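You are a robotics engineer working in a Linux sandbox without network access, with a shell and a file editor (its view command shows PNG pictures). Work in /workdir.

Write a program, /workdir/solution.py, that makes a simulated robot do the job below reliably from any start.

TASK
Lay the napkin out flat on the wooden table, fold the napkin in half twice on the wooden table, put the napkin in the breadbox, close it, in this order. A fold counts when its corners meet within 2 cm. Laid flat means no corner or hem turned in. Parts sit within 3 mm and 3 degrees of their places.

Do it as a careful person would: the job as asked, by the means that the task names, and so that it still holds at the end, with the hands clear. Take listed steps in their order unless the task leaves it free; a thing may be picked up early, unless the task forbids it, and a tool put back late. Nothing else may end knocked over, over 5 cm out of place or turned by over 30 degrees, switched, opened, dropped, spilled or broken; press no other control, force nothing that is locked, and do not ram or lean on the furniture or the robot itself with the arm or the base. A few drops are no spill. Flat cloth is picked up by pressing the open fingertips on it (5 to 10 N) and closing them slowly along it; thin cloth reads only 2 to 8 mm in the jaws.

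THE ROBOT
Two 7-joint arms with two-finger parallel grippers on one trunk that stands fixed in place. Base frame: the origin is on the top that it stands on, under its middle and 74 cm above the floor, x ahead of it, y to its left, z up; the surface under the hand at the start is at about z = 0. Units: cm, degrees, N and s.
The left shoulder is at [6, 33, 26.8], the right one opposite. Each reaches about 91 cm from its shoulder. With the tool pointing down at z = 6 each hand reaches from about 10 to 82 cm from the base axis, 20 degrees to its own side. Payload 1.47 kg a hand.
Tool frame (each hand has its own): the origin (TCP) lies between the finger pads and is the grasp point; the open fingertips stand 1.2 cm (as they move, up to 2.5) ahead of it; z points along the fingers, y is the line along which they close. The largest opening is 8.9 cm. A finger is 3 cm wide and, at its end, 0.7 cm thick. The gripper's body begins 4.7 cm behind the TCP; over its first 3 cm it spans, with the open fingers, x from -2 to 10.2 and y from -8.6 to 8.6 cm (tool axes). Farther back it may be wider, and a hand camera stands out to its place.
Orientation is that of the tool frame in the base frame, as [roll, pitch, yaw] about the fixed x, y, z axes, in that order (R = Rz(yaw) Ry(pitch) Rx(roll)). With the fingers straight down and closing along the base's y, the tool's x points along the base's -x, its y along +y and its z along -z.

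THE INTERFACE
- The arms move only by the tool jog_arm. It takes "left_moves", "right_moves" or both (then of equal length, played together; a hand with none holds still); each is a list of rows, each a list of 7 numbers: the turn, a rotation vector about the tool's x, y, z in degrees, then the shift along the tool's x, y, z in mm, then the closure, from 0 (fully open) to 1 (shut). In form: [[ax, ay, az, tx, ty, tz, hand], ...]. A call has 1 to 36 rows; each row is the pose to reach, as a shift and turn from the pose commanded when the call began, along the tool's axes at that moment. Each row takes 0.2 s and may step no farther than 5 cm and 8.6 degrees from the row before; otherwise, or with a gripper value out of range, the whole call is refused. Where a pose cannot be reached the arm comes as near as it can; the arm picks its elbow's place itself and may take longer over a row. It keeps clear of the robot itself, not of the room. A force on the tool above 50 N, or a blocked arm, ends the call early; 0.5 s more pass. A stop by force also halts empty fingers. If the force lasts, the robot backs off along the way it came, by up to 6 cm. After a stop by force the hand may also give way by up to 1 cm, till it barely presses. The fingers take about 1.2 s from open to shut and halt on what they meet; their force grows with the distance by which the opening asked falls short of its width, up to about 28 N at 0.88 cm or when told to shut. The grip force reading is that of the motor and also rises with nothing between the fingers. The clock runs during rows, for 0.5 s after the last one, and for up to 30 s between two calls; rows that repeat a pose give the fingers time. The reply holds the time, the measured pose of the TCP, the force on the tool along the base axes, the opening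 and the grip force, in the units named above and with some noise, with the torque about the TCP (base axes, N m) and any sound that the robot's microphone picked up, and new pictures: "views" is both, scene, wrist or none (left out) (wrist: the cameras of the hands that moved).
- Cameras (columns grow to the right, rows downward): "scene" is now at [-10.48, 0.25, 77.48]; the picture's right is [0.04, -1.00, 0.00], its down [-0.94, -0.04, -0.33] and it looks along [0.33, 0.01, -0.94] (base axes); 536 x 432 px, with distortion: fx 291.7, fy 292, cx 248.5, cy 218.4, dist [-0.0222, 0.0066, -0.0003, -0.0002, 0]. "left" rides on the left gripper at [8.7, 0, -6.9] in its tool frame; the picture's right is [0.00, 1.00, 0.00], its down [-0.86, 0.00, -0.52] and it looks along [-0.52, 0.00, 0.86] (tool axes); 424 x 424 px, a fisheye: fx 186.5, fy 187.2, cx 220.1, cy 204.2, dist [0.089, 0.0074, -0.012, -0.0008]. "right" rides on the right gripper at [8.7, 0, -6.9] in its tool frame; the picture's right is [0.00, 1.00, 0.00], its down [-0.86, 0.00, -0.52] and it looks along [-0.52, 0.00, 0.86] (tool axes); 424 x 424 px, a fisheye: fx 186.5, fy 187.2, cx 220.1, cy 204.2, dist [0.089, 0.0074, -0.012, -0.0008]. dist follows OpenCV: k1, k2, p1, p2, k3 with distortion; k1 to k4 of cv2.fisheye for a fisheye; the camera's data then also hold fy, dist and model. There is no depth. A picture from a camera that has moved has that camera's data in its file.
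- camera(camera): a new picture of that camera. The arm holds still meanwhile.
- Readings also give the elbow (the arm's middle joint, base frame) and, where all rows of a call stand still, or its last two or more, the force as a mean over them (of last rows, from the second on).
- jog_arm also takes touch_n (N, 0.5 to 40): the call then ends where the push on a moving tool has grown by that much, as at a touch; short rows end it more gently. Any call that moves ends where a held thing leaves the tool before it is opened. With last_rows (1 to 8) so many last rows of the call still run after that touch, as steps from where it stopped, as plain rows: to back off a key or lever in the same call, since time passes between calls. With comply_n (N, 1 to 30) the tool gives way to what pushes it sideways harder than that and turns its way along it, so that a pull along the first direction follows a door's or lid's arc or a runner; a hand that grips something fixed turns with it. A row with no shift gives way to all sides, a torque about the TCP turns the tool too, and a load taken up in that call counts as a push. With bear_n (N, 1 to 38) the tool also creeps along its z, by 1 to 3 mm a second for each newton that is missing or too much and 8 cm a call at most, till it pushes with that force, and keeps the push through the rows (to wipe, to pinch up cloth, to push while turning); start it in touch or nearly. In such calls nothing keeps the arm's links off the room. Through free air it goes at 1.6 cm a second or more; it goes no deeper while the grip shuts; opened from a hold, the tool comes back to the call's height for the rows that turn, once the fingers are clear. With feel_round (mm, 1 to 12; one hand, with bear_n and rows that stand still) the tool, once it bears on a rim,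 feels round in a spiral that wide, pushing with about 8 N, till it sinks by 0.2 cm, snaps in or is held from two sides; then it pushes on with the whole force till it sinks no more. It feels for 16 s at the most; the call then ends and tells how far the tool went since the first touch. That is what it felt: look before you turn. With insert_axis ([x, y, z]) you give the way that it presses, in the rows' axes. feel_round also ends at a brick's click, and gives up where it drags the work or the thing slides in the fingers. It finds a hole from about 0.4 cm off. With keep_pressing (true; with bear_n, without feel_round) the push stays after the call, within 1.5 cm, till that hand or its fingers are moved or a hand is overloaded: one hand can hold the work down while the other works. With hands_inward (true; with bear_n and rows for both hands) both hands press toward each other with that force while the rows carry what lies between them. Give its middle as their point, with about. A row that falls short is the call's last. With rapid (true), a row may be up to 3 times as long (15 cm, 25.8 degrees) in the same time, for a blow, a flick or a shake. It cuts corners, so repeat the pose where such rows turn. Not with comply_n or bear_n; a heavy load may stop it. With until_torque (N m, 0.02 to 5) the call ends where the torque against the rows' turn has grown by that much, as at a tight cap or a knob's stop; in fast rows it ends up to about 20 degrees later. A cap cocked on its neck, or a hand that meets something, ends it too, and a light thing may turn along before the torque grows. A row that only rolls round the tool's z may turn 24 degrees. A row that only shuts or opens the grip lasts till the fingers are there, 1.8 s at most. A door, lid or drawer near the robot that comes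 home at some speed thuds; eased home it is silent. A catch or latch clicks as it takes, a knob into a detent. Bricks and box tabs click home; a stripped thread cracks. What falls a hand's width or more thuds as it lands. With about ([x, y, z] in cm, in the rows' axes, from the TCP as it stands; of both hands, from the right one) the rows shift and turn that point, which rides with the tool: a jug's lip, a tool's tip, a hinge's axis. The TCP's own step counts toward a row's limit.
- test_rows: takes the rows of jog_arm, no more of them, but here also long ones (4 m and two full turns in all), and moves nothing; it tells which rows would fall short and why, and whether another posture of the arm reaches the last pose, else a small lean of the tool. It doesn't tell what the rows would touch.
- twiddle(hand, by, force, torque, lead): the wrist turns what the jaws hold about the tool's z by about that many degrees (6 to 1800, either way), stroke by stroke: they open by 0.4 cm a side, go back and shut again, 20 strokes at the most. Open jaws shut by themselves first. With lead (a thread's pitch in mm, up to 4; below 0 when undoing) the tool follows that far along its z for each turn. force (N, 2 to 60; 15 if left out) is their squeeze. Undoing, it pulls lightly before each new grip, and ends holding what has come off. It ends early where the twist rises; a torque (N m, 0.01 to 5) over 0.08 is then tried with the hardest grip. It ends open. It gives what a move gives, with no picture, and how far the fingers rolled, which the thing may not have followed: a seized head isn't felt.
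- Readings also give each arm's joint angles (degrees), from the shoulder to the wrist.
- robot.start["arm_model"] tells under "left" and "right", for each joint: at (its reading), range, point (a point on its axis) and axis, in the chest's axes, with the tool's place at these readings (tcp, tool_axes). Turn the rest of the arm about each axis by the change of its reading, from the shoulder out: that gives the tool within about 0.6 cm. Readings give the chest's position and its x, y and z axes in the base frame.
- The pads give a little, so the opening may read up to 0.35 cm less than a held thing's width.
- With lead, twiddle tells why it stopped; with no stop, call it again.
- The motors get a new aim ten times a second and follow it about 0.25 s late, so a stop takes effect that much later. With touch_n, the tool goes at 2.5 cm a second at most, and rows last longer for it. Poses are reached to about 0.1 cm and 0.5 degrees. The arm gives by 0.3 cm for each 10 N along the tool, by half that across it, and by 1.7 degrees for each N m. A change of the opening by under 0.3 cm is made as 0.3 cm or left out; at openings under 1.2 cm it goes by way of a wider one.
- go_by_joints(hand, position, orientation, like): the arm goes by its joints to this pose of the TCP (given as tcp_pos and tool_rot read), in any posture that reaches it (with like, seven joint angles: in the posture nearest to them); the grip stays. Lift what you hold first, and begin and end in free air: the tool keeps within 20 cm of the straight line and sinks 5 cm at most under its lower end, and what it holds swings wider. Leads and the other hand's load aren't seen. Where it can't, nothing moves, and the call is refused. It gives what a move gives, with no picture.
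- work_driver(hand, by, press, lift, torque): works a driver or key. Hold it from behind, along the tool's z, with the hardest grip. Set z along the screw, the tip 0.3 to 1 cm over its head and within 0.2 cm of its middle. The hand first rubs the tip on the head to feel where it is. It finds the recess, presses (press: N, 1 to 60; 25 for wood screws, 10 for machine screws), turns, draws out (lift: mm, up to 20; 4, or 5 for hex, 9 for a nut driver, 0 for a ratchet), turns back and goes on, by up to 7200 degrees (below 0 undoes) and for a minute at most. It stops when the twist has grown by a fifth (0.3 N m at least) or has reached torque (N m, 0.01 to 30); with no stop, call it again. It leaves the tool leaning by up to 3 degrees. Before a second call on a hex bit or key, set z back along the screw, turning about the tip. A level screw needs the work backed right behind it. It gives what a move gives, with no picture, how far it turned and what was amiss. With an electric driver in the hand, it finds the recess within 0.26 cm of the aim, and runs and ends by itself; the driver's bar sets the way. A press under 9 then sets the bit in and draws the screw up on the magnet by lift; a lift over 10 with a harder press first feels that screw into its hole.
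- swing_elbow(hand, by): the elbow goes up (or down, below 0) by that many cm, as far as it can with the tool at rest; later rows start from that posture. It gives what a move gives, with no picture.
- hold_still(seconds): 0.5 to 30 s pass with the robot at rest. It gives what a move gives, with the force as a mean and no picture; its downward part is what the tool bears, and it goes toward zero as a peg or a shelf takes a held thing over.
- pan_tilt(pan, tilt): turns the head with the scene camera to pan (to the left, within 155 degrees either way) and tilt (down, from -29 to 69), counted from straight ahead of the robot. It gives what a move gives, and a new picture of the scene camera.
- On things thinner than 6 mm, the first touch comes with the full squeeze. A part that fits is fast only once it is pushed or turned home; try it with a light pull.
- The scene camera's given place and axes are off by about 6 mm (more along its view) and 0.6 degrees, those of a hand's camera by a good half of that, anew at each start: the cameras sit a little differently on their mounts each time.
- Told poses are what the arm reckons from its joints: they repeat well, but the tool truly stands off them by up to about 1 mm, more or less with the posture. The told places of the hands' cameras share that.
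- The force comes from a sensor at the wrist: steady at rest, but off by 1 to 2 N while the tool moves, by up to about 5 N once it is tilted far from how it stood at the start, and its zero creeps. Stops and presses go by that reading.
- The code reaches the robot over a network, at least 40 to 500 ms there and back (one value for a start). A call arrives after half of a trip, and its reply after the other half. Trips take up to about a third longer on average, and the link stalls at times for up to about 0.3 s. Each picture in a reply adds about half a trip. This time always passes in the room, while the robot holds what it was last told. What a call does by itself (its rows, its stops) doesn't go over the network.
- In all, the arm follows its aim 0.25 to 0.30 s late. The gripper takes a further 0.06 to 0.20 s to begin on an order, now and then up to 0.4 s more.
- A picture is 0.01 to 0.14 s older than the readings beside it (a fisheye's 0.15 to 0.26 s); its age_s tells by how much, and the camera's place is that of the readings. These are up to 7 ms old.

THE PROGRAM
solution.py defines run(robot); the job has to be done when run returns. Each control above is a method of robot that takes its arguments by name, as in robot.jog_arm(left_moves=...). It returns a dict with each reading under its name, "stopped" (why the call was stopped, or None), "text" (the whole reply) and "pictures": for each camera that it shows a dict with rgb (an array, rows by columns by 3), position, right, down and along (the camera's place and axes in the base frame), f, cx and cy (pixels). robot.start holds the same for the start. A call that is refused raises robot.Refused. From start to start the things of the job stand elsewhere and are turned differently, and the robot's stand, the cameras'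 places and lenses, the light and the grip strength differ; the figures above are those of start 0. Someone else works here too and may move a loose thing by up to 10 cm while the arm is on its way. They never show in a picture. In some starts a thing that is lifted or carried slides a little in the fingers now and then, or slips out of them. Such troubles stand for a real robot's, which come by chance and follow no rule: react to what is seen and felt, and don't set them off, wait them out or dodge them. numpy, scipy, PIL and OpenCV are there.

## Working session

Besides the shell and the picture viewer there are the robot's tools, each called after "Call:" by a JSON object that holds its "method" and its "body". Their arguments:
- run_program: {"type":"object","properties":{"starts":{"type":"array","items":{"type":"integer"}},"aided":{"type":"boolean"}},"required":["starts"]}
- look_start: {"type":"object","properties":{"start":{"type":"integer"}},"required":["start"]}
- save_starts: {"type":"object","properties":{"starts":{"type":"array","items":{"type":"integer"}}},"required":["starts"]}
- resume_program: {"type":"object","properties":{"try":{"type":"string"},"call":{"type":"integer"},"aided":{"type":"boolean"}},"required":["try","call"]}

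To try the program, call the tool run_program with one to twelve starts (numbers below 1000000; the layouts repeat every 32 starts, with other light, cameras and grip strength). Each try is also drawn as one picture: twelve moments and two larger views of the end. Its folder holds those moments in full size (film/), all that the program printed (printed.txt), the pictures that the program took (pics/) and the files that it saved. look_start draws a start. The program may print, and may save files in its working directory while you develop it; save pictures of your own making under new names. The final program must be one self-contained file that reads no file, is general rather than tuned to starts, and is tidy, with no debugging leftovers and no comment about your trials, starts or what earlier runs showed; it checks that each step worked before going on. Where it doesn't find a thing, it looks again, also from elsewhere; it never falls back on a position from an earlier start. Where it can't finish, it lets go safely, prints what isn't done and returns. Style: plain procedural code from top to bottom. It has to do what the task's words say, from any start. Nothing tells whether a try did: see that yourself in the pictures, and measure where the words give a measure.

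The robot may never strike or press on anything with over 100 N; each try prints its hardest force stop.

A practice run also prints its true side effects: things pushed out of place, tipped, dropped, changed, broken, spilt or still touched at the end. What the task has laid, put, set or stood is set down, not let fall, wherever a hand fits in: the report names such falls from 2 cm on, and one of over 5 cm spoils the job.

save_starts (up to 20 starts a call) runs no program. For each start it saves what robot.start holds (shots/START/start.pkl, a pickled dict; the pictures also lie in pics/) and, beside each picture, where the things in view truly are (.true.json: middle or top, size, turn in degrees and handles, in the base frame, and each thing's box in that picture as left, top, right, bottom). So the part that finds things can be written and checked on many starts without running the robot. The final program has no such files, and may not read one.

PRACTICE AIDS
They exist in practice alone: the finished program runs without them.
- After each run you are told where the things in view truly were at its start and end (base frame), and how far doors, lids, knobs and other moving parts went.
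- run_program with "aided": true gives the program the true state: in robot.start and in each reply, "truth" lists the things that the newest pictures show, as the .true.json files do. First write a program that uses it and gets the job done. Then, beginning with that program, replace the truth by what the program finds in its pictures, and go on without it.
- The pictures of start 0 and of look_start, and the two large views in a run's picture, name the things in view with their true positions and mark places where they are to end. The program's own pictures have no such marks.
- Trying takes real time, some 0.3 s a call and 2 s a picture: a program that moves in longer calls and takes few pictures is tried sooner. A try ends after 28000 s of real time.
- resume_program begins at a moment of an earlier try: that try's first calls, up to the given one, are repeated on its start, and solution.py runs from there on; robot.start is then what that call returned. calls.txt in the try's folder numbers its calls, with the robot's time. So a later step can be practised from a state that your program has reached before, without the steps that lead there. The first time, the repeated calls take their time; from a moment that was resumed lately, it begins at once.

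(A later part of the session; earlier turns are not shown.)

View /tmp/a.png

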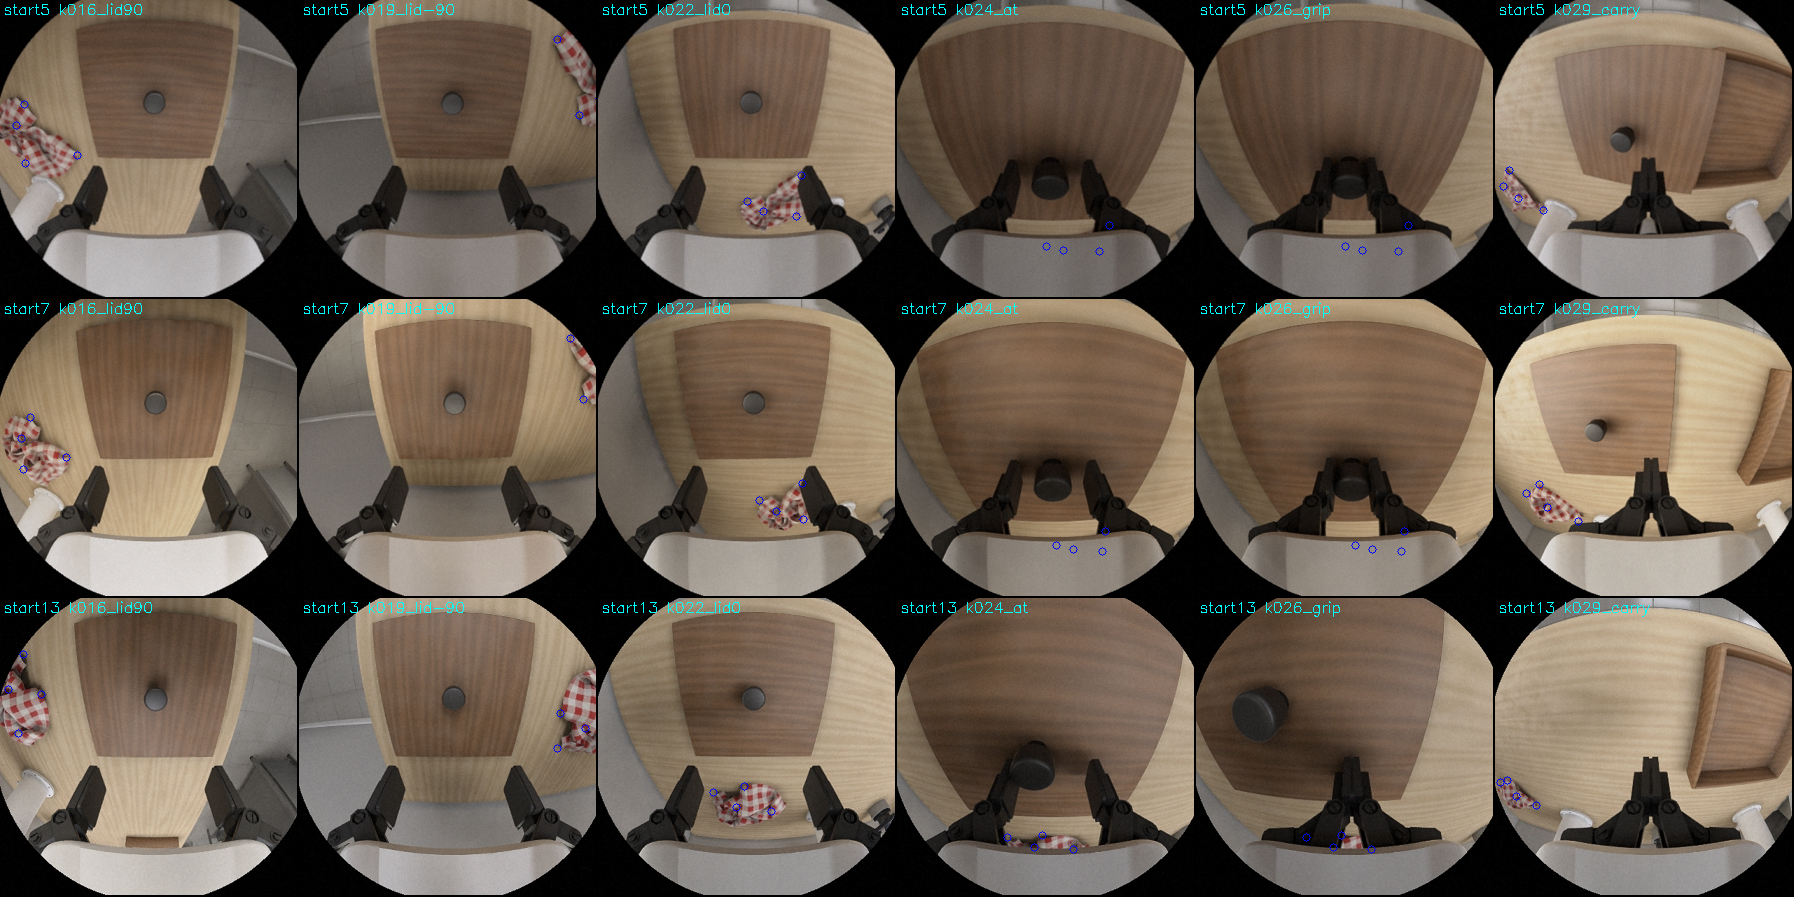

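```bash
cd /workdir/dev; ls -la; cat base.py
```

```text
total 92
drwxr-xr-x 2 agent agent 4096 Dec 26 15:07 .
drwxr-xr-x 7 agent agent 4096 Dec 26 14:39 ..
-rw-r--r-- 1 agent agent 6546 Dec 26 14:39 base.py
-rw-r--r-- 1 agent agent 1124 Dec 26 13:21 e1.py
-rw-r--r-- 1 agent agent 2536 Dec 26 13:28 e2.py
-rw-r--r-- 1 agent agent 4614 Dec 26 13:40 e3.py
-rw-r--r-- 1 agent agent 1546 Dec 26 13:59 e4.py
-rw-r--r-- 1 agent agent 2904 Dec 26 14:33 e5.py
-rw-r--r-- 1 agent agent 2446 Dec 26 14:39 e6.py
-rw-r--r-- 1 agent agent 4870 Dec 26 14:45 e7.py
-rw-r--r-- 1 agent agent 6298 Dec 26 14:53 e8.py
-rw-r--r-- 1 agent agent 1991 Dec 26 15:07 e9.py
-rw-r--r-- 1 agent agent  953 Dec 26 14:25 hems.py
-rw-r--r-- 1 agent agent  712 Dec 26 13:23 mont.py
-rw-r--r-- 1 agent agent  755 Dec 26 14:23 raw.py
-rw-r--r-- 1 agent agent  869 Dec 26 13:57 stages.py
-rw-r--r-- 1 agent agent 1599 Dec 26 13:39 tools.py
-rw-r--r-- 1 agent agent 7448 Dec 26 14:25 vis.py
import time
import numpy as np
import cv2
from scipy.spatial.transform import Rotation as Rot

S = {}
np.set_printoptions(suppress=True, linewidth=200)


def log(*a):
    with open("log.txt", "a") as f:
        print(*a, file=f)

HANDS = ("left", "right")
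BASE = {"left": np.array([6.0, 33.0]), "right": np.array([6.0, -33.0])}


def unit(deg):
    return np.array([np.cos(np.radians(deg)), np.sin(np.radians(deg))])


def angle(v):
    return float(np.degrees(np.arctan2(v[1], v[0])))


def wrap(a, period=360.0):
    return (a + period / 2) % period - period / 2


def rotation(pose):
    """pose = [x, y, z, cam, tx, ty]: cam is the bearing of the hand's camera from the fingers, (tx, ty) the lean of the hand's top in degrees."""
    lean = Rot.from_rotvec([-pose[5], pose[4], 0.0], degrees=True)
    return (lean * Rot.from_euler("z", pose[3], degrees=True)).as_matrix() @ np.diag([1.0, -1.0, -1.0])


def P(xy, z, cam, lean=(0.0, 0.0)):
    return np.array([xy[0], xy[1], z, cam, lean[0], lean[1]], float)


def twist(h, xy, cam):
    return wrap(cam - angle(np.asarray(xy[:2]) - BASE[h]))


def note(r):
    S["n"] = S.get("n", -1) + 1
    if "time_s" in r:
        S["last"] = r
    for h in HANDS:
        if h + "_tcp_pos" in r:
            p = np.array(r[h + "_tcp_pos"], float)
            R = Rot.from_euler("xyz", r[h + "_tool_rot"], degrees=True).as_matrix()
            up = -R[:, 2]
            lean = up[:2] / (np.linalg.norm(up[:2]) + 1e-9) * np.degrees(np.arccos(np.clip(up[2], -1, 1)))
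            cam = angle(Rot.from_rotvec([lean[1], -lean[0], 0.0], degrees=True).apply(R[:, 0]))
            tw = twist(h, p, cam)
            roll = r[h + "_joint angles"][6] * (1 if h == "left" else -1)
            S[h] = P(p, p[2], angle(p[:2] - BASE[h]) + roll + wrap(tw - roll), lean)
    if "truth" in r:
        tr = r["truth"]
        for t in (tr["things"] if isinstance(tr, dict) else tr):
            S.setdefault("truth", {})[t["name"]] = t
    return r


def begin(robot):
    S["robot"] = robot
    note(robot.start)
    S["grip"] = {h: float(np.clip(1 - robot.start[h + "_grip_width"] / 8.9, 0, 1)) if robot.start[h + "_grip_force"] < 10 else 1.0 for h in HANDS}


def rows_for(h, poses, grips):
    p0, R0 = S[h][:3], rotation(S[h])
    return [[*map(float, Rot.from_matrix(R0.T @ rotation(q)).as_rotvec(degrees=True)), *map(float, R0.T @ (q[:3] - p0) * 10), float(g)] for q, g in zip(poses, grips)]


def play(paths, grips=None, views="none", **kw):
    n = len(next(iter(paths.values())))
    grips = grips or {}
    for i in range(0, n, 36):
        args = {}
        for h, poses in paths.items():
            g = np.broadcast_to(grips.get(h, S["grip"][h]), n)[i:i + 36]
            args[h + "_moves"] = rows_for(h, poses[i:i + 36], g)
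            S["grip"][h] = float(g[-1])
        r = note(S["robot"].jog_arm(**args, views=views if i + 36 >= n else "none", **kw))
        if r["stopped"]:
            if "touch_n" not in kw:
                log("   stopped:", r["stopped"])
            break
    for h in paths:
        e = np.linalg.norm(S[h][:3] - paths[h][-1][:3])
        if e > 0.6 and not r["stopped"] and "bear_n" not in kw:
            log("   SHORT", h, e, paths[h][-1].round(1), S[h].round(1), [l for l in r["text"].split("\n") if not l.startswith(("left_", "right_", "chest", "head", "time"))])
    return r


def route(goals, step=4.0, turn=7.5):
    goals = {h: (g if isinstance(g, list) else [g]) for h, g in goals.items()}
    cur = {h: S[h] for h in goals}
    paths = {h: [] for h in goals}
    for k in range(max(len(g) for g in goals.values())):
        nxt = {h: g[min(k, len(g) - 1)].copy() for h, g in goals.items()}
        n = 1
        for h, q in nxt.items():
            q[3] = angle(q[:2] - BASE[h]) + twist(h, q, q[3])
            d = q - cur[h]
            n = max(n, int(np.ceil(max(np.linalg.norm(d[:3]) / step, np.linalg.norm(d[3:]) / turn))))
        for h in goals:
            paths[h] += [cur[h] + (nxt[h] - cur[h]) * t for t in np.arange(1, n + 1) / n]
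        cur = nxt
    return paths


def move(goals, step=4.0, turn=7.5, **kw):
    return play(route(goals, step, turn), **kw)


def shifted(h, dx=0.0, dy=0.0, dz=0.0):
    return S[h] + [dx, dy, dz, 0, 0, 0]


def closure(width):
    return 1 - width / 8.9


def show(tag, *hands):
    r = S["last"]
    log(f"[{tag}] call={S['n']} t={r.get('time_s')} real={time.time() - S.setdefault('t0', time.time()):.0f}")
    for h in hands:
        log("    ", h, S[h].round(1), *(f"{k}={r.get(h + '_' + k)}" for k in ("force", "grip_width", "joint angles")))


def nap():
    t = S.get("truth", {}).get("napkin")
    log("     napkin", t and (t["own_corners"], t["lies_open"], t["top_z"]))
    return t


def snap(cam, tag="pic"):
    pic = note(S["robot"].camera(camera=cam))["pictures"][cam]
    keep(pic, tag)
    return pic


def keep(pic, tag):
    import pickle
    pickle.dump({"pic": pic, "truth": S.get("truth"), "hands": {h: S[h] for h in HANDS}}, open(f"k{S['n']:03d}_{tag}.pkl", "wb"))


def air(h, xy, z, cam):
    """A pose that leans toward the arm's base as far as its reach needs."""
    out = np.asarray(xy[:2], float) - BASE[h]
    r = np.linalg.norm(out)
    for t in range(0, 85):
        c, s = unit(t)
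        if np.hypot(r - 24.7 * s - 7.6 * c, z + 24.7 * c - 7.6 * s - 26.8) < 61:
            break
    return P(xy, z, cam, -out / r * t)


def either(h, xy, cam):
    return cam if abs(twist(h, xy, cam)) < 155 else cam + 180


def posture(h, pose):
    """Joint angles near the pose with the elbow straight up."""
    out = pose[:2] - BASE[h]
    r = np.linalg.norm(out)
    t = -pose[4:] @ out / r
    c, s = unit(t)
    wr, wz = r - 24.7 * s - 7.6 * c, pose[2] + 24.7 * c - 7.6 * s - 26.8
    d = np.clip(np.hypot(wr, wz), 14, 64.5)
    j4 = 202.9 - np.degrees(np.arccos((29.8**2 + 35.1**2 - d * d) / (2 * 29.8 * 35.1)))
    j2 = np.degrees(np.arctan2(wr, wz) - np.arccos((29.8**2 + d * d - 35.1**2) / (2 * 29.8 * d))) - 10.2
    side = -1 if h == "left" else 1
    return [float(a) for a in (side * angle(out), j2, 0, j4, 0, 180 - j4 - j2 + t, -side * twist(h, pose, pose[3]))]


def swing(h, pose):
    try:
        r = note(S["robot"].go_by_joints(hand=h, position=[float(a) for a in pose[:3]], orientation=[float(a) for a in Rot.from_matrix(rotation(pose)).as_euler("xyz", degrees=True)], like=posture(h, pose)))
        if r["stopped"]:
            log("   swing stopped", r["stopped"])
    except S["robot"].Refused as e:
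        log("   swing refused", h, pose.round(1), e)
        move({h: pose})
```

```bash
cd /workdir/dev; cat vis.py; cat e8.py
```

```text
RES = 0.2
X0, X1, Y0, Y1 = -24.0, 72.0, -50.0, 100.0
GX, GY = np.meshgrid(np.arange(X1, X0, -RES), np.arange(Y1, Y0, -RES), indexing="ij")


def project(pic, pts):
    d = np.asarray(pts, float) - pic["position"]
    x, y, z = d @ pic["right"], d @ pic["down"], d @ pic["along"]
    k = pic["dist"]
    if pic["model"] == "fisheye":
        r = np.hypot(x, y) + 1e-9
        th = np.arctan2(r, z)
        s = th * (1 + k[0] * th**2 + k[1] * th**4 + k[2] * th**6 + k[3] * th**8) / r
        a, b, ok = x * s, y * s, th < 1.06
    else:
        zz = np.maximum(z, 1e-3)
        x, y = x / zz, y / zz
        r2 = np.minimum(x * x + y * y, 4.0)
        s = 1 + k[0] * r2 + k[1] * r2**2 + k[4] * r2**3
        a = x * s + 2 * k[2] * x * y + k[3] * (r2 + 2 * x * x)
        b = y * s + k[2] * (r2 + 2 * y * y) + 2 * k[3] * x * y
        ok = z > 1
    u, v = pic["f"] * a + pic["cx"], pic["fy"] * b + pic["cy"]
    h, w = pic["rgb"].shape[:2]
    return u, v, ok & (u > 1) & (u < w - 2) & (v > 1) & (v < h - 2)


def to_xy(cols_rows):
    p = np.asarray(cols_rows, float)
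    return np.stack([X1 - p[..., 1] * RES, Y1 - p[..., 0] * RES], -1)


def to_px(xy):
    p = np.asarray(xy, float)
    return np.stack([(Y1 - p[..., 1]) / RES, (X1 - p[..., 0]) / RES], -1)


def sample(img, xy):
    p = to_px(xy).astype(np.float32)
    q = p.reshape(-1, 1, 2) if p.ndim != 3 else p
    return cv2.remap(img.astype(np.float32), q[..., 0], q[..., 1], cv2.INTER_LINEAR).reshape(p.shape[:-1])


def disc(cm):
    n = 2 * int(round(cm / RES)) + 1
    return cv2.getStructuringElement(cv2.MORPH_ELLIPSE, (n, n))


def own_hand(pic):
    """Pixels of a hand camera that show its own fingers or housing."""
    g = cv2.GaussianBlur(pic["rgb"].max(2).astype(np.float32), (0, 0), 0.8)
    hide = np.zeros(g.shape, np.uint8)
    if pic["model"] == "fisheye":
        hide[215:] = g[215:] < 0.36 * np.percentile(g[40:300, 100:330], 70)
        hide = cv2.dilate(cv2.morphologyEx(hide, cv2.MORPH_OPEN, np.ones((5, 5), np.uint8)), np.ones((5, 5), np.uint8))
        hide[322:] = 1
    return hide


def top_view(pic, z=0.15):
    u, v, ok = project(pic, np.stack([GX, GY, np.full_like(GX, z)], -1))
    u, v = u.astype(np.float32), v.astype(np.float32)
    ok &= cv2.remap(own_hand(pic), u, v, cv2.INTER_NEAREST) == 0
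    src = pic["rgb"].astype(np.float32)
    rgb = cv2.GaussianBlur(cv2.remap(cv2.GaussianBlur(src, (0, 0), 0.5), u, v, cv2.INTER_LINEAR), (0, 0), 0.7)
    log = np.log(rgb + 2)
    red, yellow = log[..., 0] - log[..., 1], log[..., 1] - log[..., 2]
    on = ok & (GX > -10) & (GX < 52) & (GY > -45) & (GY < 80)
    bright = on & (log[..., 1] > np.percentile(log[..., 1][on], 30))
    wood = bright & (yellow > np.percentile(yellow[bright], 80) - 0.1)
    wood &= red < np.percentile(red[wood], 30) + 0.06
    return {"rgb": rgb, "ok": ok, "red": red - np.median(red[wood]), "yellow": yellow - np.median(yellow[wood]), "light": log[..., 1] - np.median(log[..., 1][wood]), "eye": np.array(pic["position"])}


def cloth_mask(view):
    checks = (view["ok"] & (view["red"] > 0.36) & (view["yellow"] < -0.1 + 0.15 * view["red"])).astype(np.uint8)
    checks = cv2.morphologyEx(checks, cv2.MORPH_OPEN, np.ones((2, 2), np.uint8))
    if checks.sum() < 30:
        return np.zeros_like(checks)
    near = cv2.dilate(checks, disc(3.0)) > 0
    inner = (cv2.dilate(checks, disc(1.0)) > 0) & (cv2.erode(near.astype(np.uint8), disc(3.0)) > 0) | (checks > 0)
    cloth = np.median(view["yellow"][inner])
    wood = (view["ok"] & ~near & (view["yellow"] > cloth + 0.06) & (view["red"] < 0.09)).astype(np.float32)
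    level = (cloth + (cv2.GaussianBlur(view["yellow"] * wood, (0, 0), 12)) / (cv2.GaussianBlur(wood, (0, 0), 12) + 1e-3)) / 2
    mask = (view["ok"] & near & ((view["yellow"] < level) | (checks > 0))).astype(np.uint8)
    mask = cv2.morphologyEx(cv2.morphologyEx(mask, cv2.MORPH_CLOSE, disc(0.4)), cv2.MORPH_OPEN, np.ones((3, 3), np.uint8))
    n, labels = cv2.connectedComponents(mask)
    best = np.argmax(np.bincount(labels[checks > 0], minlength=n)[1:]) + 1
    rim = max(cv2.findContours((labels == best).astype(np.uint8), cv2.RETR_EXTERNAL, cv2.CHAIN_APPROX_NONE)[0], key=len)
    return cv2.drawContours(np.zeros_like(mask), [rim], 0, 1, -1)


def outline(mask):
    """The mask's rim as points 0.2 cm apart, counterclockwise seen from above."""
    rims = cv2.findContours(mask, cv2.RETR_EXTERNAL, cv2.CHAIN_APPROX_NONE)[0]
    if not rims:
        return np.zeros((0, 2))
    p = to_xy(max(rims, key=len)[:, 0])
    if np.sum(p[:, 0] * np.roll(p[:, 1], -1) - p[:, 1] * np.roll(p[:, 0], -1)) < 0:
        p = p[::-1]
    p = (p + np.roll(p, 1, 0) + np.roll(p, -1, 0)) / 3
    p = np.vstack([p, p[:1]])
    s = np.r_[0, np.cumsum(np.linalg.norm(np.diff(p, axis=0), axis=1))]
    t = np.arange(0, s[-1], 0.2)
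    return np.stack([np.interp(t, s, p[:, 0]), np.interp(t, s, p[:, 1])], -1)


CHECK = 2.8


def weave(view, mask, centres, spread=1.5):
    """Direction (modulo 90 degrees) and strength of the check pattern round each centre."""
    off = np.stack(np.meshgrid(*[np.arange(-3.2, 3.3, 0.4)] * 2), -1).reshape(-1, 2)
    pts = centres[:, None] + off
    w = sample(cv2.erode(mask, disc(0.2)), pts) * np.exp(-(off**2).sum(1) / (2 * spread**2))
    val = np.minimum(sample(view["red"], pts), 0.7)
    total = w.sum(1, keepdims=True) + 1e-6
    val = (val - (val * w).sum(1, keepdims=True) / total) * w / total
    turns = np.arange(0, 180, 3.0)
    amp = np.abs(val @ np.exp(2j * np.pi / CHECK * off @ unit(turns)))
    both = np.sqrt(amp[:, :30] * amp[:, 30:]) + (amp[:, :30] + amp[:, 30:]) / 2
    return turns[both.argmax(1)], both.max(1)


def survey(view, mask):
    """The rim with, for each point, its heading, its bend, and whether it runs along the weave as a hem does."""
    o = outline(mask)
    ahead, behind = np.roll(o, -6, 0) - o, o - np.roll(o, 6, 0)
    heading = np.degrees(np.arctan2(*(ahead + behind).T[::-1]))
    ahead, behind = np.roll(o, -12, 0) - np.roll(o, -2, 0), np.roll(o, 2, 0) - np.roll(o, 12, 0)
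    bend = wrap(np.degrees(np.arctan2(*ahead.T[::-1]) - np.arctan2(*behind.T[::-1])))
    grain, strength = weave(view, mask, o + 1.3 * unit(heading + 90).T)
    seen = sample(cv2.erode(view["ok"].astype(np.uint8), disc(0.6)), o) > 0.5
    skew = wrap(heading - grain, 90)
    return {"rim": o, "heading": heading, "bend": bend, "skew": skew, "strength": strength, "seen": seen, "hem": seen & (np.abs(skew) < 17) & (strength > 0.06)}


def hem_from(sv, i, way):
    """Index of the farthest rim point up to which a hem runs from the corner i."""
    n = len(sv["rim"])
    end, misses = i, 0
    for k in range(6, min(190, n // 2)):
        j = (i + way * k) % n
        if sv["hem"][j]:
            end, misses = j, max(0, misses - 1)
        else:
            misses += 1
        if misses > 11 or (k > 12 and abs(sv["bend"][j]) > 50):
            break
    return end


def tips(sv):
    """Convex points of the rim, each with the two hems that leave it."""
    b, o = sv["bend"], sv["rim"]
    found = []
    for i in np.flatnonzero((b > 50) & sv["seen"]):
        if b[i] < np.roll(b, 10 - i)[:21].max():
            continue
        ends = [hem_from(sv, i, way) for way in (1, -1)]
        found.append({"i": i, "at": o[i], "bend": b[i], "ends": ends, "runs": [float(np.linalg.norm(o[j] - o[i])) for j in ends],
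                      "out": angle(o[i] - (o[(i + 12) % len(o)] + o[i - 12]) / 2)})
    return found
def corners():
    return np.array(S["truth"]["napkin"]["own_corners"])[:, :2]


def at(q, z):
    return np.r_[q[:2], z, q[3:]]


def off(q, xy, dz=0.0):
    return q + np.r_[xy, dz, 0, 0, 0]


def pinch(poses, outs, width=4.6):
    """poses: where the inner finger presses; outs: bearing to the outer finger."""
    mid = {h: off(q, unit(outs[h]) * width / 2) for h, q in poses.items()}
    move({h: [at(q, 9), at(q, 3.2)] for h, q in mid.items()}, grips={h: closure(width) for h in poses})
    ws = [width] * 4 + list(np.linspace(width, 0, 7)[1:]) + [0]
    play({h: [off(S[h], -unit(outs[h]) * (width - w) * 0.45) + [0, 0, 0, 0.3 * (i % 2), 0, 0] for i, w in enumerate(ws)] for h in poses}, grips={h: [closure(w) for w in ws] for h in poses}, bear_n=7)
    show("pinch", *poses)


def let_go(tag, outs, width=3.0, iron=True):
    play({h: [S[h]] for h in outs}, grips={h: closure(width) for h in outs})
    q = {h: S[h] for h in outs}
    if iron:
        move({h: shifted(h, dz=3) for h in outs}, step=2.5)
        snap("left", tag + "r"); nap()
        for h in outs:
            if np.linalg.norm(q[h][4:]) < 3:
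                q[h][4:] = -4 * unit(outs[h])
        move({h: [off(q[h], -unit(outs[h]) * 2.5, 2.5), off(q[h], -unit(outs[h]) * 2.5, 0.2)] for h in outs}, step=1.5, grips={h: closure(0.4) for h in outs})
        ws = [0.4] * 5 + list(np.linspace(0.4, 6.4, 8)[1:]) + [6.4]
        play({h: [off(S[h], unit(outs[h]) * (w - 0.4) * 0.5) for w in ws] for h in outs}, grips={h: [closure(w) for w in ws] for h in outs}, bear_n=3)
        show("ironed", *outs)
    move({h: shifted(h, dz=8) for h in outs}, step=2.5)


def look(tag, xy, z=24):
    move({"left": [shifted("left", dx=max(0, 32 - S["left"][0]), dz=3), P(xy, z, 0), P(xy, z, 0)], "right": [P([30, 0], 16, 0), P([30, -8], 18, -45)]}, grips={"left": 0})
    v = top_view(snap("left", tag), 0.4); show(tag, *HANDS); nap()
    o = outline(cloth_mask(v))
    b = cv2.boxPoints(cv2.minAreaRect(o.astype(np.float32))).astype(float)
    r = {d: b[np.argmax(b @ unit(d))] for d in (45, 135, -135, -45)}
    r = {d: o[np.argmax(o @ unit(d))] * 0.5 + r[d] * 0.5 for d in r}
    log("   rect", {d: p.round(1).tolist() for d, p in r.items()})
    return r


def relay(tag, yb):
    k = corners()
    k = k[np.argsort(k[:, 1])[:2]]
    a, b = k[np.argsort(k[:, 0])]
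    pinch({"right": P(a + unit(45) * 3.3, 3, -45), "left": P(b + unit(135) * 3.3, 3, 45)}, {"right": -135, "left": -45})
    snap("right", tag + "p"); snap("left", tag + "p"); nap()
    gap = np.linalg.norm(S["left"][:2] - S["right"][:2]) - 0.1
    xr = 22.5
    xl = xr + gap
    c = lambda t: 45 - 90 * t
    move({"right": [air("right", [xr + 1, yb + 14], 18, -c(0.3)), air("right", [xr, yb + 8], 39, -c(0.5)), air("right", [xr, yb - 3], 41, -c(0.5)),
                    P([xr, yb + 4], 34, -c(0.55), (0, -5)), P([xr, yb + 16], 21, -c(0.7), (0, -10)), P([xr, yb + 30], 7, -c(1), (0, -10)), P([xr, yb + 35.5], 3.2, -c(1), (0, -10))],
          "left": [air("left", [xl + 1, yb + 14], 18, c(0.3)), air("left", [xl, yb + 8], 39, c(0.5)), air("left", [xl, yb - 3], 41, c(0.5)),
                   air("left", [xl, yb + 4], 34, c(0.55)), air("left", [xl, yb + 16], 21, c(0.7)), air("left", [xl, yb + 30], 7, c(1)), P([xl, yb + 35.5], 3.0, c(1))]}, step=3)
    snap("right", tag + "d"); snap("left", tag + "d"); show("down", *HANDS); nap()
    let_go(tag, {"right": 135, "left": 45})
    return look(tag + "flat", [37, yb + 20], 27)


def arc(tag, end, height, outs):
    start = {h: S[h] for h in HANDS}
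    way = lambda pts: {h: [start[h] + (end[h] - start[h]) * t + [0, 0, z, 0, 0, 0] for t, z in pts] for h in HANDS}
    move(way(((0.08, 4), (0.4, height), (0.6, height), (0.75, 7), (0.75, 7))), step=2.5)
    snap("right", tag + "m"); snap("left", tag + "m"); show("mid", *HANDS); nap()
    if tag == "B":
        k = corners()
        k = k[np.argsort([c[2] for c in S["truth"]["napkin"]["own_corners"]])[:2]]
        a, b = k[np.argsort(k[:, 0])]
        end["right"][:2], end["left"][:2] = a - unit(135) * 3, b - unit(45) * 3
    move({h: [at(S[h] * 0.25 + end[h] * 0.75, 5.2), end[h], end[h]] for h in HANDS}, step=2.5)
    snap("right", tag + "d"); snap("left", tag + "d"); show("down", *HANDS); nap()
    let_go(tag, outs)


def run(robot):
    begin(robot)
    yb, xe = 3, 59.3
    swing("right", P([26, 5], 14, -45))
    r = relay("A", yb)
    pinch({"right": P(r[-135] + unit(45) * 3.3, 3, -45), "left": P(r[-45] + unit(135) * 3.3, 3, 45)}, {"right": -135, "left": -45})
    snap("right", "Bp"); snap("left", "Bp"); nap()
    move({h: [shifted(h, dy=-2, dz=5), shifted(h, dy=-11, dz=6)] for h in HANDS}, step=2.5)
    pull = np.array([0, -9.5])
    arc("B", {"right": P(r[135] + pull + unit(-45) * 3, 3.3, 45, (0, -5)), "left": P(r[45] + pull + unit(-135) * 3, 3.1, -45)}, 8, {"right": 135, "left": 45})
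    r = look("Bflat", [37, yb + 20], 22)
    swing("right", P(r[-45] + [-5, -5], 12, -115))
    move({"left": P(r[45] + [-3, 0], 14, 135)})
    pinch({"right": P(r[-45] + unit(135) * 3.8, 3, -118), "left": P(r[45] + unit(-135) * 3.8, 3, 135)}, {"right": -28, "left": 45}, 5.2)
    snap("right", "Cp"); snap("left", "Cp"); nap()
    arc("C", {"right": P(r[-135] + unit(45) * 3.4, 3.4, -45), "left": P(r[135] + unit(-45) * 3.4, 3.6, 45, (18, 0))}, 11, {"right": -135, "left": 135})
    r = look("Cflat", [34, yb + 20], 20)
    swing("right", P(r[-45] + [-4, -4], 12, -90))
    move({"left": P(r[45] + [-3, 0], 14, 90)})
    pinch({"right": P(r[-45] + [-4, 2.2], 3, -90), "left": P(r[45] + [-4, -2.2], 3, 90)}, {"right": 0, "left": 0}, 5.2)
    snap("right", "Dp"); snap("left", "Dp"); nap()
    gap = np.linalg.norm(S["left"][:2] - S["right"][:2])
    way = [(S["left"][0] - 6, (S["left"][1] + S["right"][1]) / 2, 20), (33, yb + 10, 26), (xe - 24, yb - 12, 26), (xe - 24, yb - 12, 26), (xe - 23, yb - 12, 17), (xe - 14, yb - 12, 7), (xe - 11, yb - 12, 4.2)]
    move({"right": [P([x, y - gap / 2], z, -90) for x, y, z in way], "left": [P([x, y + gap / 2], z, 90) for x, y, z in way]}, step=2.5)
    snap("right", "Dd"); snap("left", "Dd"); show("down", *HANDS); nap()
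    let_go("D", {"right": 0, "left": 0}, 3, False)
    move({"left": [P([xe - 18, yb - 6], 22, 0)] * 2, "right": P([30, -35], 18, -45)}, grips={"left": 0})
    snap("left", "Dflat"); nap()
```

```bash
cd /workdir/dev; cat e9.py; cat e3.py; cat stages.py raw.py hems.py; ls /workdir/runs
```

```text
def tr(name):
    t = S["truth"][name]
    log("    ", name, t.get("centre"), t.get("yaw"), t.get("tilt"), t.get("foot_top_z"))
    return np.array(t["centre"][:2]), wrap(t["yaw"], 90)


def run(robot):
    begin(robot)
    b, byaw = tr("breadbox")
    move({"right": P([30, -38], 25, 150)})
    swing("left", P([36, 20], 28, 0)); move({"left": S["left"]})
    snap("left", "zone")
    l, lyaw = tr("breadbox lid")
    for cam in (0, -90, 90):
        swing("left", P(b + unit(cam) * -4, 19, cam)); move({"left": S["left"]})
        snap("left", f"box{cam}")
    for cam in (90, -90, 0):
        swing("left", P(l + unit(cam) * -4, 15.2, cam)); move({"left": S["left"]})
        snap("left", f"lid{cam}")
    move({"left": [P(l, 12, lyaw), P(l, 4.0, lyaw)]}, grips={"left": closure(6)})
    snap("left", "at")
    play({"left": [S["left"]] * 2}, grips={"left": 1})
    show("grip", "left"); snap("left", "grip"); tr("breadbox lid")
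    move({"left": [P(l, 14, lyaw), P(b + [0, 20], 14, byaw)]})
    note(robot.hold_still(seconds=0.5))
    show("carry", "left"); snap("left", "carry"); tr("breadbox lid")
    swing("right", P(b + [-8, -20], 12, -110, (0, -40)))
    snap("right", "side"); snap("scene", "side")
    swing("right", P([25, -45], 20, -90))
    k = int(round(l[1] * 10 + b[1] + S["truth"]["napkin"]["centre"][0] * 10)) % 4
    for e in ([0, 0], [0.2, 0], [0, 0.4], [0.7, 0.7]):
        move({"left": [P(b + e, 14, byaw), P(b + e, 10, byaw)]})
        move({"left": P(b + e, 6, byaw)}, step=0.5, touch_n=4)
        show(f"touch {e}", "left"); log(S["last"]["text"]); snap("left", "touch"); tr("breadbox lid"); tr("breadbox")
    move({"left": [P(b, 14, byaw), P(b + [0.4, 0], 10, byaw)]})
    move({"left": P(b + [0.4, 0], 6, byaw)}, step=0.5, touch_n=3)
    play({"left": [S["left"]] * 2}, grips={"left": closure(6)})
    move({"left": [P(b, 15, 0), P(b + [-4, 0], 19, 0), P(b + [-4, 0], 19, 0)]}, grips={"left": 0})
    snap("left", "closed"); tr("breadbox lid"); tr("breadbox")
def pinch(targets, width=4.0, rows=4):
    move({h: [air(h, xy, 10, cam), air(h, xy, 3.6, cam)] for h, (xy, cam) in targets.items()}, grips={h: closure(width) for h in targets})
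    for h in targets:
        move({h: shifted(h, dz=-2)}, step=1, touch_n=4)
    play({h: [shifted(h, dz=-0.15)] * (rows + 1) for h in targets}, grips={h: np.linspace(closure(width), 1, rows + 1) for h in targets})
    show("pinch", *targets)


def release(h, width=4.0):
    play({h: [S[h]]}, grips={h: closure(width)})


def corners():
    return np.array(S["truth"]["napkin"]["own_corners"])


def hang_and_lay(yb, z_end):
    h = "left"
    p = S[h]
    out = p[:2] - BASE[h]
    r = np.linalg.norm(out)
    way = [air(h, p[:2], 14, p[3]), air(h, BASE[h] + out / r * max(r, 34), 48, p[3])]
    if p[1] > 40:
        way.append(air(h, [42, 36], 52, 90))
    way.append(air(h, [40, yb + 5], 52, 90))
    move({h: way, "right": P([30, yb - 14], 25, 0)})
    snap("scene", "hang"); show("hang", h); nap()
    move({h: [air(h, [40, yb + 5], 49, 90), air(h, [40, yb + 25], 31, 90), air(h, [40, yb + 44], 14, 90), air(h, [40, yb + 50], z_end, 90)]}, step=3.5)


def run(robot):
    begin(robot)
    t = nap()
    yb = S["truth"]["breadbox"]["centre"][1] + 12
    xe = S["truth"]["wooden table"]["top"][0] + 39
    c = np.array(t["centre"][:2])
    move({"left": P(BASE["left"] + unit(angle(c - BASE["left"]) - 5) * max(30, np.linalg.norm(c - BASE["left"])), 20, 150), "right": P([36, yb - 10], 25, 90)}, turn=8.3)
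    o = outline(cloth_mask(top_view(snap("left", "heap"), 1.0)))
    o = o[np.linalg.norm(o - BASE["left"], axis=1) > 27]
    tip = o[np.argmax(np.linalg.norm(o - c, axis=1))]
    d = angle(tip - c)
    pinch({"left": (tip - unit(d) * 2, either("left", tip, d))})
    hang_and_lay(yb, 6)
    release("left")
    move({"left": [shifted("left", dz=10), P([38, yb + 14], 24, 90)]})
    o = outline(cloth_mask(top_view(snap("left", "laid1")))); show("laid1"); nap()
    tip = o[np.argmin(o[:, 1])]
    d = angle(tip - o[np.linalg.norm(o - tip, axis=1) < 4].mean(0))
    pinch({"left": (tip - unit(d) * 2, either("left", tip, d))})
    hang_and_lay(yb, 6)
    move({"right": air("right", [40, yb + 18], 20, -90)}, turn=8.3)
    o = outline(cloth_mask(top_view(snap("right", "laid2")))); show("laid2", *HANDS); nap()
    i = np.argmin(o[:, 1])
    o = np.roll(o, -i, 0)
    j = np.argmax(np.linalg.norm(o - o[0], axis=1) > 10)
    d = angle(o[j + 8] - o[j - 8]) - 90
    pinch({"right": (o[j] - unit(d) * 1.8, either("right", o[j], d))})
    gap = np.linalg.norm(S["left"][:2] - S["right"][:2])
    log("gap", gap)
    gap = min(gap - 2, 36)
    move({"left": [shifted("left", dz=5, dy=-3), air("left", [34, yb + 3 + gap], 36, 90)], "right": [shifted("right", dz=8), air("right", [34, yb + 3], 36, -90)]})
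    show("up", *HANDS); nap()
    move({"left": shifted("left", dy=10)}, step=1, touch_n=2.5)
    snap("scene", "two"); show("taut", *HANDS); nap()
    gap = S["left"][1] - S["right"][1] - 1
    move({"left": [air("left", [32, yb + 3 + gap], 30, 90), air("left", [50, yb + 3 + gap], 10, 90), air("left", [51, yb + 3 + gap], 6, 90)],
          "right": [air("right", [32, yb + 3], 30, -90), air("right", [50, yb + 3], 10, -90), air("right", [51, yb + 5], 4, -90)]}, step=3)
    release("right")
    move({"right": [shifted("right", dz=10), air("right", [36, yb + 18], 22, 180)]}, turn=8.3)
    o = outline(cloth_mask(top_view(snap("right", "laid3")))); show("laid3", *HANDS); nap()
    tip = o[np.argmin(o[:, 0])]
    d = angle(tip - o[np.linalg.norm(o - tip, axis=1) < 4].mean(0))
    pinch({"right": (tip - unit(d) * 2, either("right", tip, d))})
    x = xe - 3
    move({"left": [shifted("left", dz=10, dy=-3), air("left", [x - 2, yb + 25], 38, 45), air("left", [x, yb + 3], 38, 0)], "right": [shifted("right", dz=12), air("right", [x - 26, yb + 12], 38, 180), air("right", [x - 28, yb + 3], 38, 180)]})
    move({"right": shifted("right", dx=-8)}, step=1, touch_n=2.5)
    snap("scene", "two"); show("taut", *HANDS); nap()
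    xr = S["right"][0] + 0.5
    move({"left": [air("left", [x, yb + 2], 35, 0), air("left", [x, yb + 32], 7, 0), air("left", [x, yb + 38], 3, 0)],
          "right": [P([xr, yb + 2], 35, 180), P([xr, yb + 32], 7, 180, (0, -25)), P([xr, yb + 38], 3.3, 180, (0, -25))]}, step=3)
    show("down", *HANDS); nap()
    play({h: [S[h]] for h in HANDS}, grips={h: closure(3) for h in HANDS})
    move({"left": [shifted("left", dz=10), air("left", [38, yb + 20], 28, 0)], "right": [shifted("right", dz=10, dy=-5), P([30, yb - 14], 25, 90)]}, turn=8.3)
    snap("left", "flat"); show("flat", *HANDS); nap()
exec(open('/workdir/dev/tools.py').read())
import sys
# stages.py out tags(comma) half scale runs...
out,tags,half,scale=sys.argv[1],sys.argv[2].split(','),float(sys.argv[3]),float(sys.argv[4])
ims=[]
for r in sys.argv[5:]:
    for tag in tags:
        fs=sorted(glob.glob(f'{r}/k*_{tag}.pkl'))
        if not fs: ims.append(np.zeros((10,10,3),np.uint8)); continue
        d=pickle.load(open(fs[-1],'rb'))
        v=top_view(d['pic']); m=cloth_mask(v)
        t=(d['truth'] or {}).get('napkin')
        pts=[(k[:2],str(i),(0,0,255)) for i,k in enumerate(t['own_corners'])] if t else []
        o=outline(m)
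        c=np.mean([k[:2] for k in t['own_corners']],0) if t else ((o.max(0)+o.min(0))/2 if len(o) else None)
        ims.append(draw(v,m,pts,centre=c,half=half,scale=scale,label=r.split('_')[-1]+' '+tag))
save(out,grid(ims,len(tags)*(2 if len(tags)<=3 else 1)))
exec(open('/workdir/dev/tools.py').read())
import sys
# raw.py out cols crop(x0,y0,x1,y1) scale files...
out,cols,crop,scale=sys.argv[1],int(sys.argv[2]),[int(a) for a in sys.argv[3].split(',')],float(sys.argv[4])
ims=[]
for f in sys.argv[5:]:
    d=pickle.load(open(f,'rb')); im=d['pic']['rgb'][crop[1]:crop[3],crop[0]:crop[2]]
    im=cv2.resize(im,None,fx=scale,fy=scale,interpolation=cv2.INTER_CUBIC)
    t=(d['truth'] or {}).get('napkin')
    if t:
        u,v,ok=project(d['pic'],t['own_corners'])
        for a,b in zip(u,v): cv2.circle(im,(int((a-crop[0])*scale),int((b-crop[1])*scale)),4,(0,0,255),1)
    cv2.putText(im,f.split('/')[-2].split('_')[-1]+' '+f.split('/')[-1][:-4],(3,14),0,0.5,(0,255,255),1); ims.append(im)
save(out,grid(ims,cols))
exec(open('/workdir/dev/tools.py').read())
import sys
out,cols,half,scale=sys.argv[1],int(sys.argv[2]),float(sys.argv[3]),float(sys.argv[4])
ims=[]
for f in sys.argv[5:]:
    d=pickle.load(open(f,'rb'))
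    v=top_view(d['pic'],0.4); m=cloth_mask(v)
    if m.sum()<200: ims.append(np.zeros((9,9,3),np.uint8)); continue
    sv=survey(v,m); o=sv['rim']
    t=(d['truth'] or {}).get('napkin')
    pts=[(k[:2],'',(0,0,255)) for i,k in enumerate(t['own_corners'])] if t else []
    c=(o.max(0)+o.min(0))/2
    for q in tips(sv): pts.append((q['at'],'%d/%d'%tuple(q['runs']),(0,255,255)))
    im=draw(v,m*0,pts,centre=c,half=half,scale=scale,label=f.split('/')[-2].split('_')[-1]+' '+f.split('/')[-1][:-4])
    a=to_px(c+half).astype(int).clip(0)
    for p,hm in zip(o,sv['hem']):
        cv2.circle(im,tuple(((to_px(p)-a+0.5)*scale-0.5).round().astype(int).tolist()),1 if hm else 0,(0,255,0) if hm else (0,0,0),-1)
    ims.append(im)
save(out,grid(ims,cols))
002_start1
004_start1
005_start0
005_start17
005_start5
005_start8
006_start0
006_start1
006_start17
006_start18
006_start2
006_start3
006_start5
006_start8
007_start8
008_start18
009_start8
010_start8
011_start8
012_start8
013_start0
013_start1
013_start13
013_start16
013_start22
013_start25
013_start28
013_start29
013_start4
013_start5
013_start7
013_start9
```

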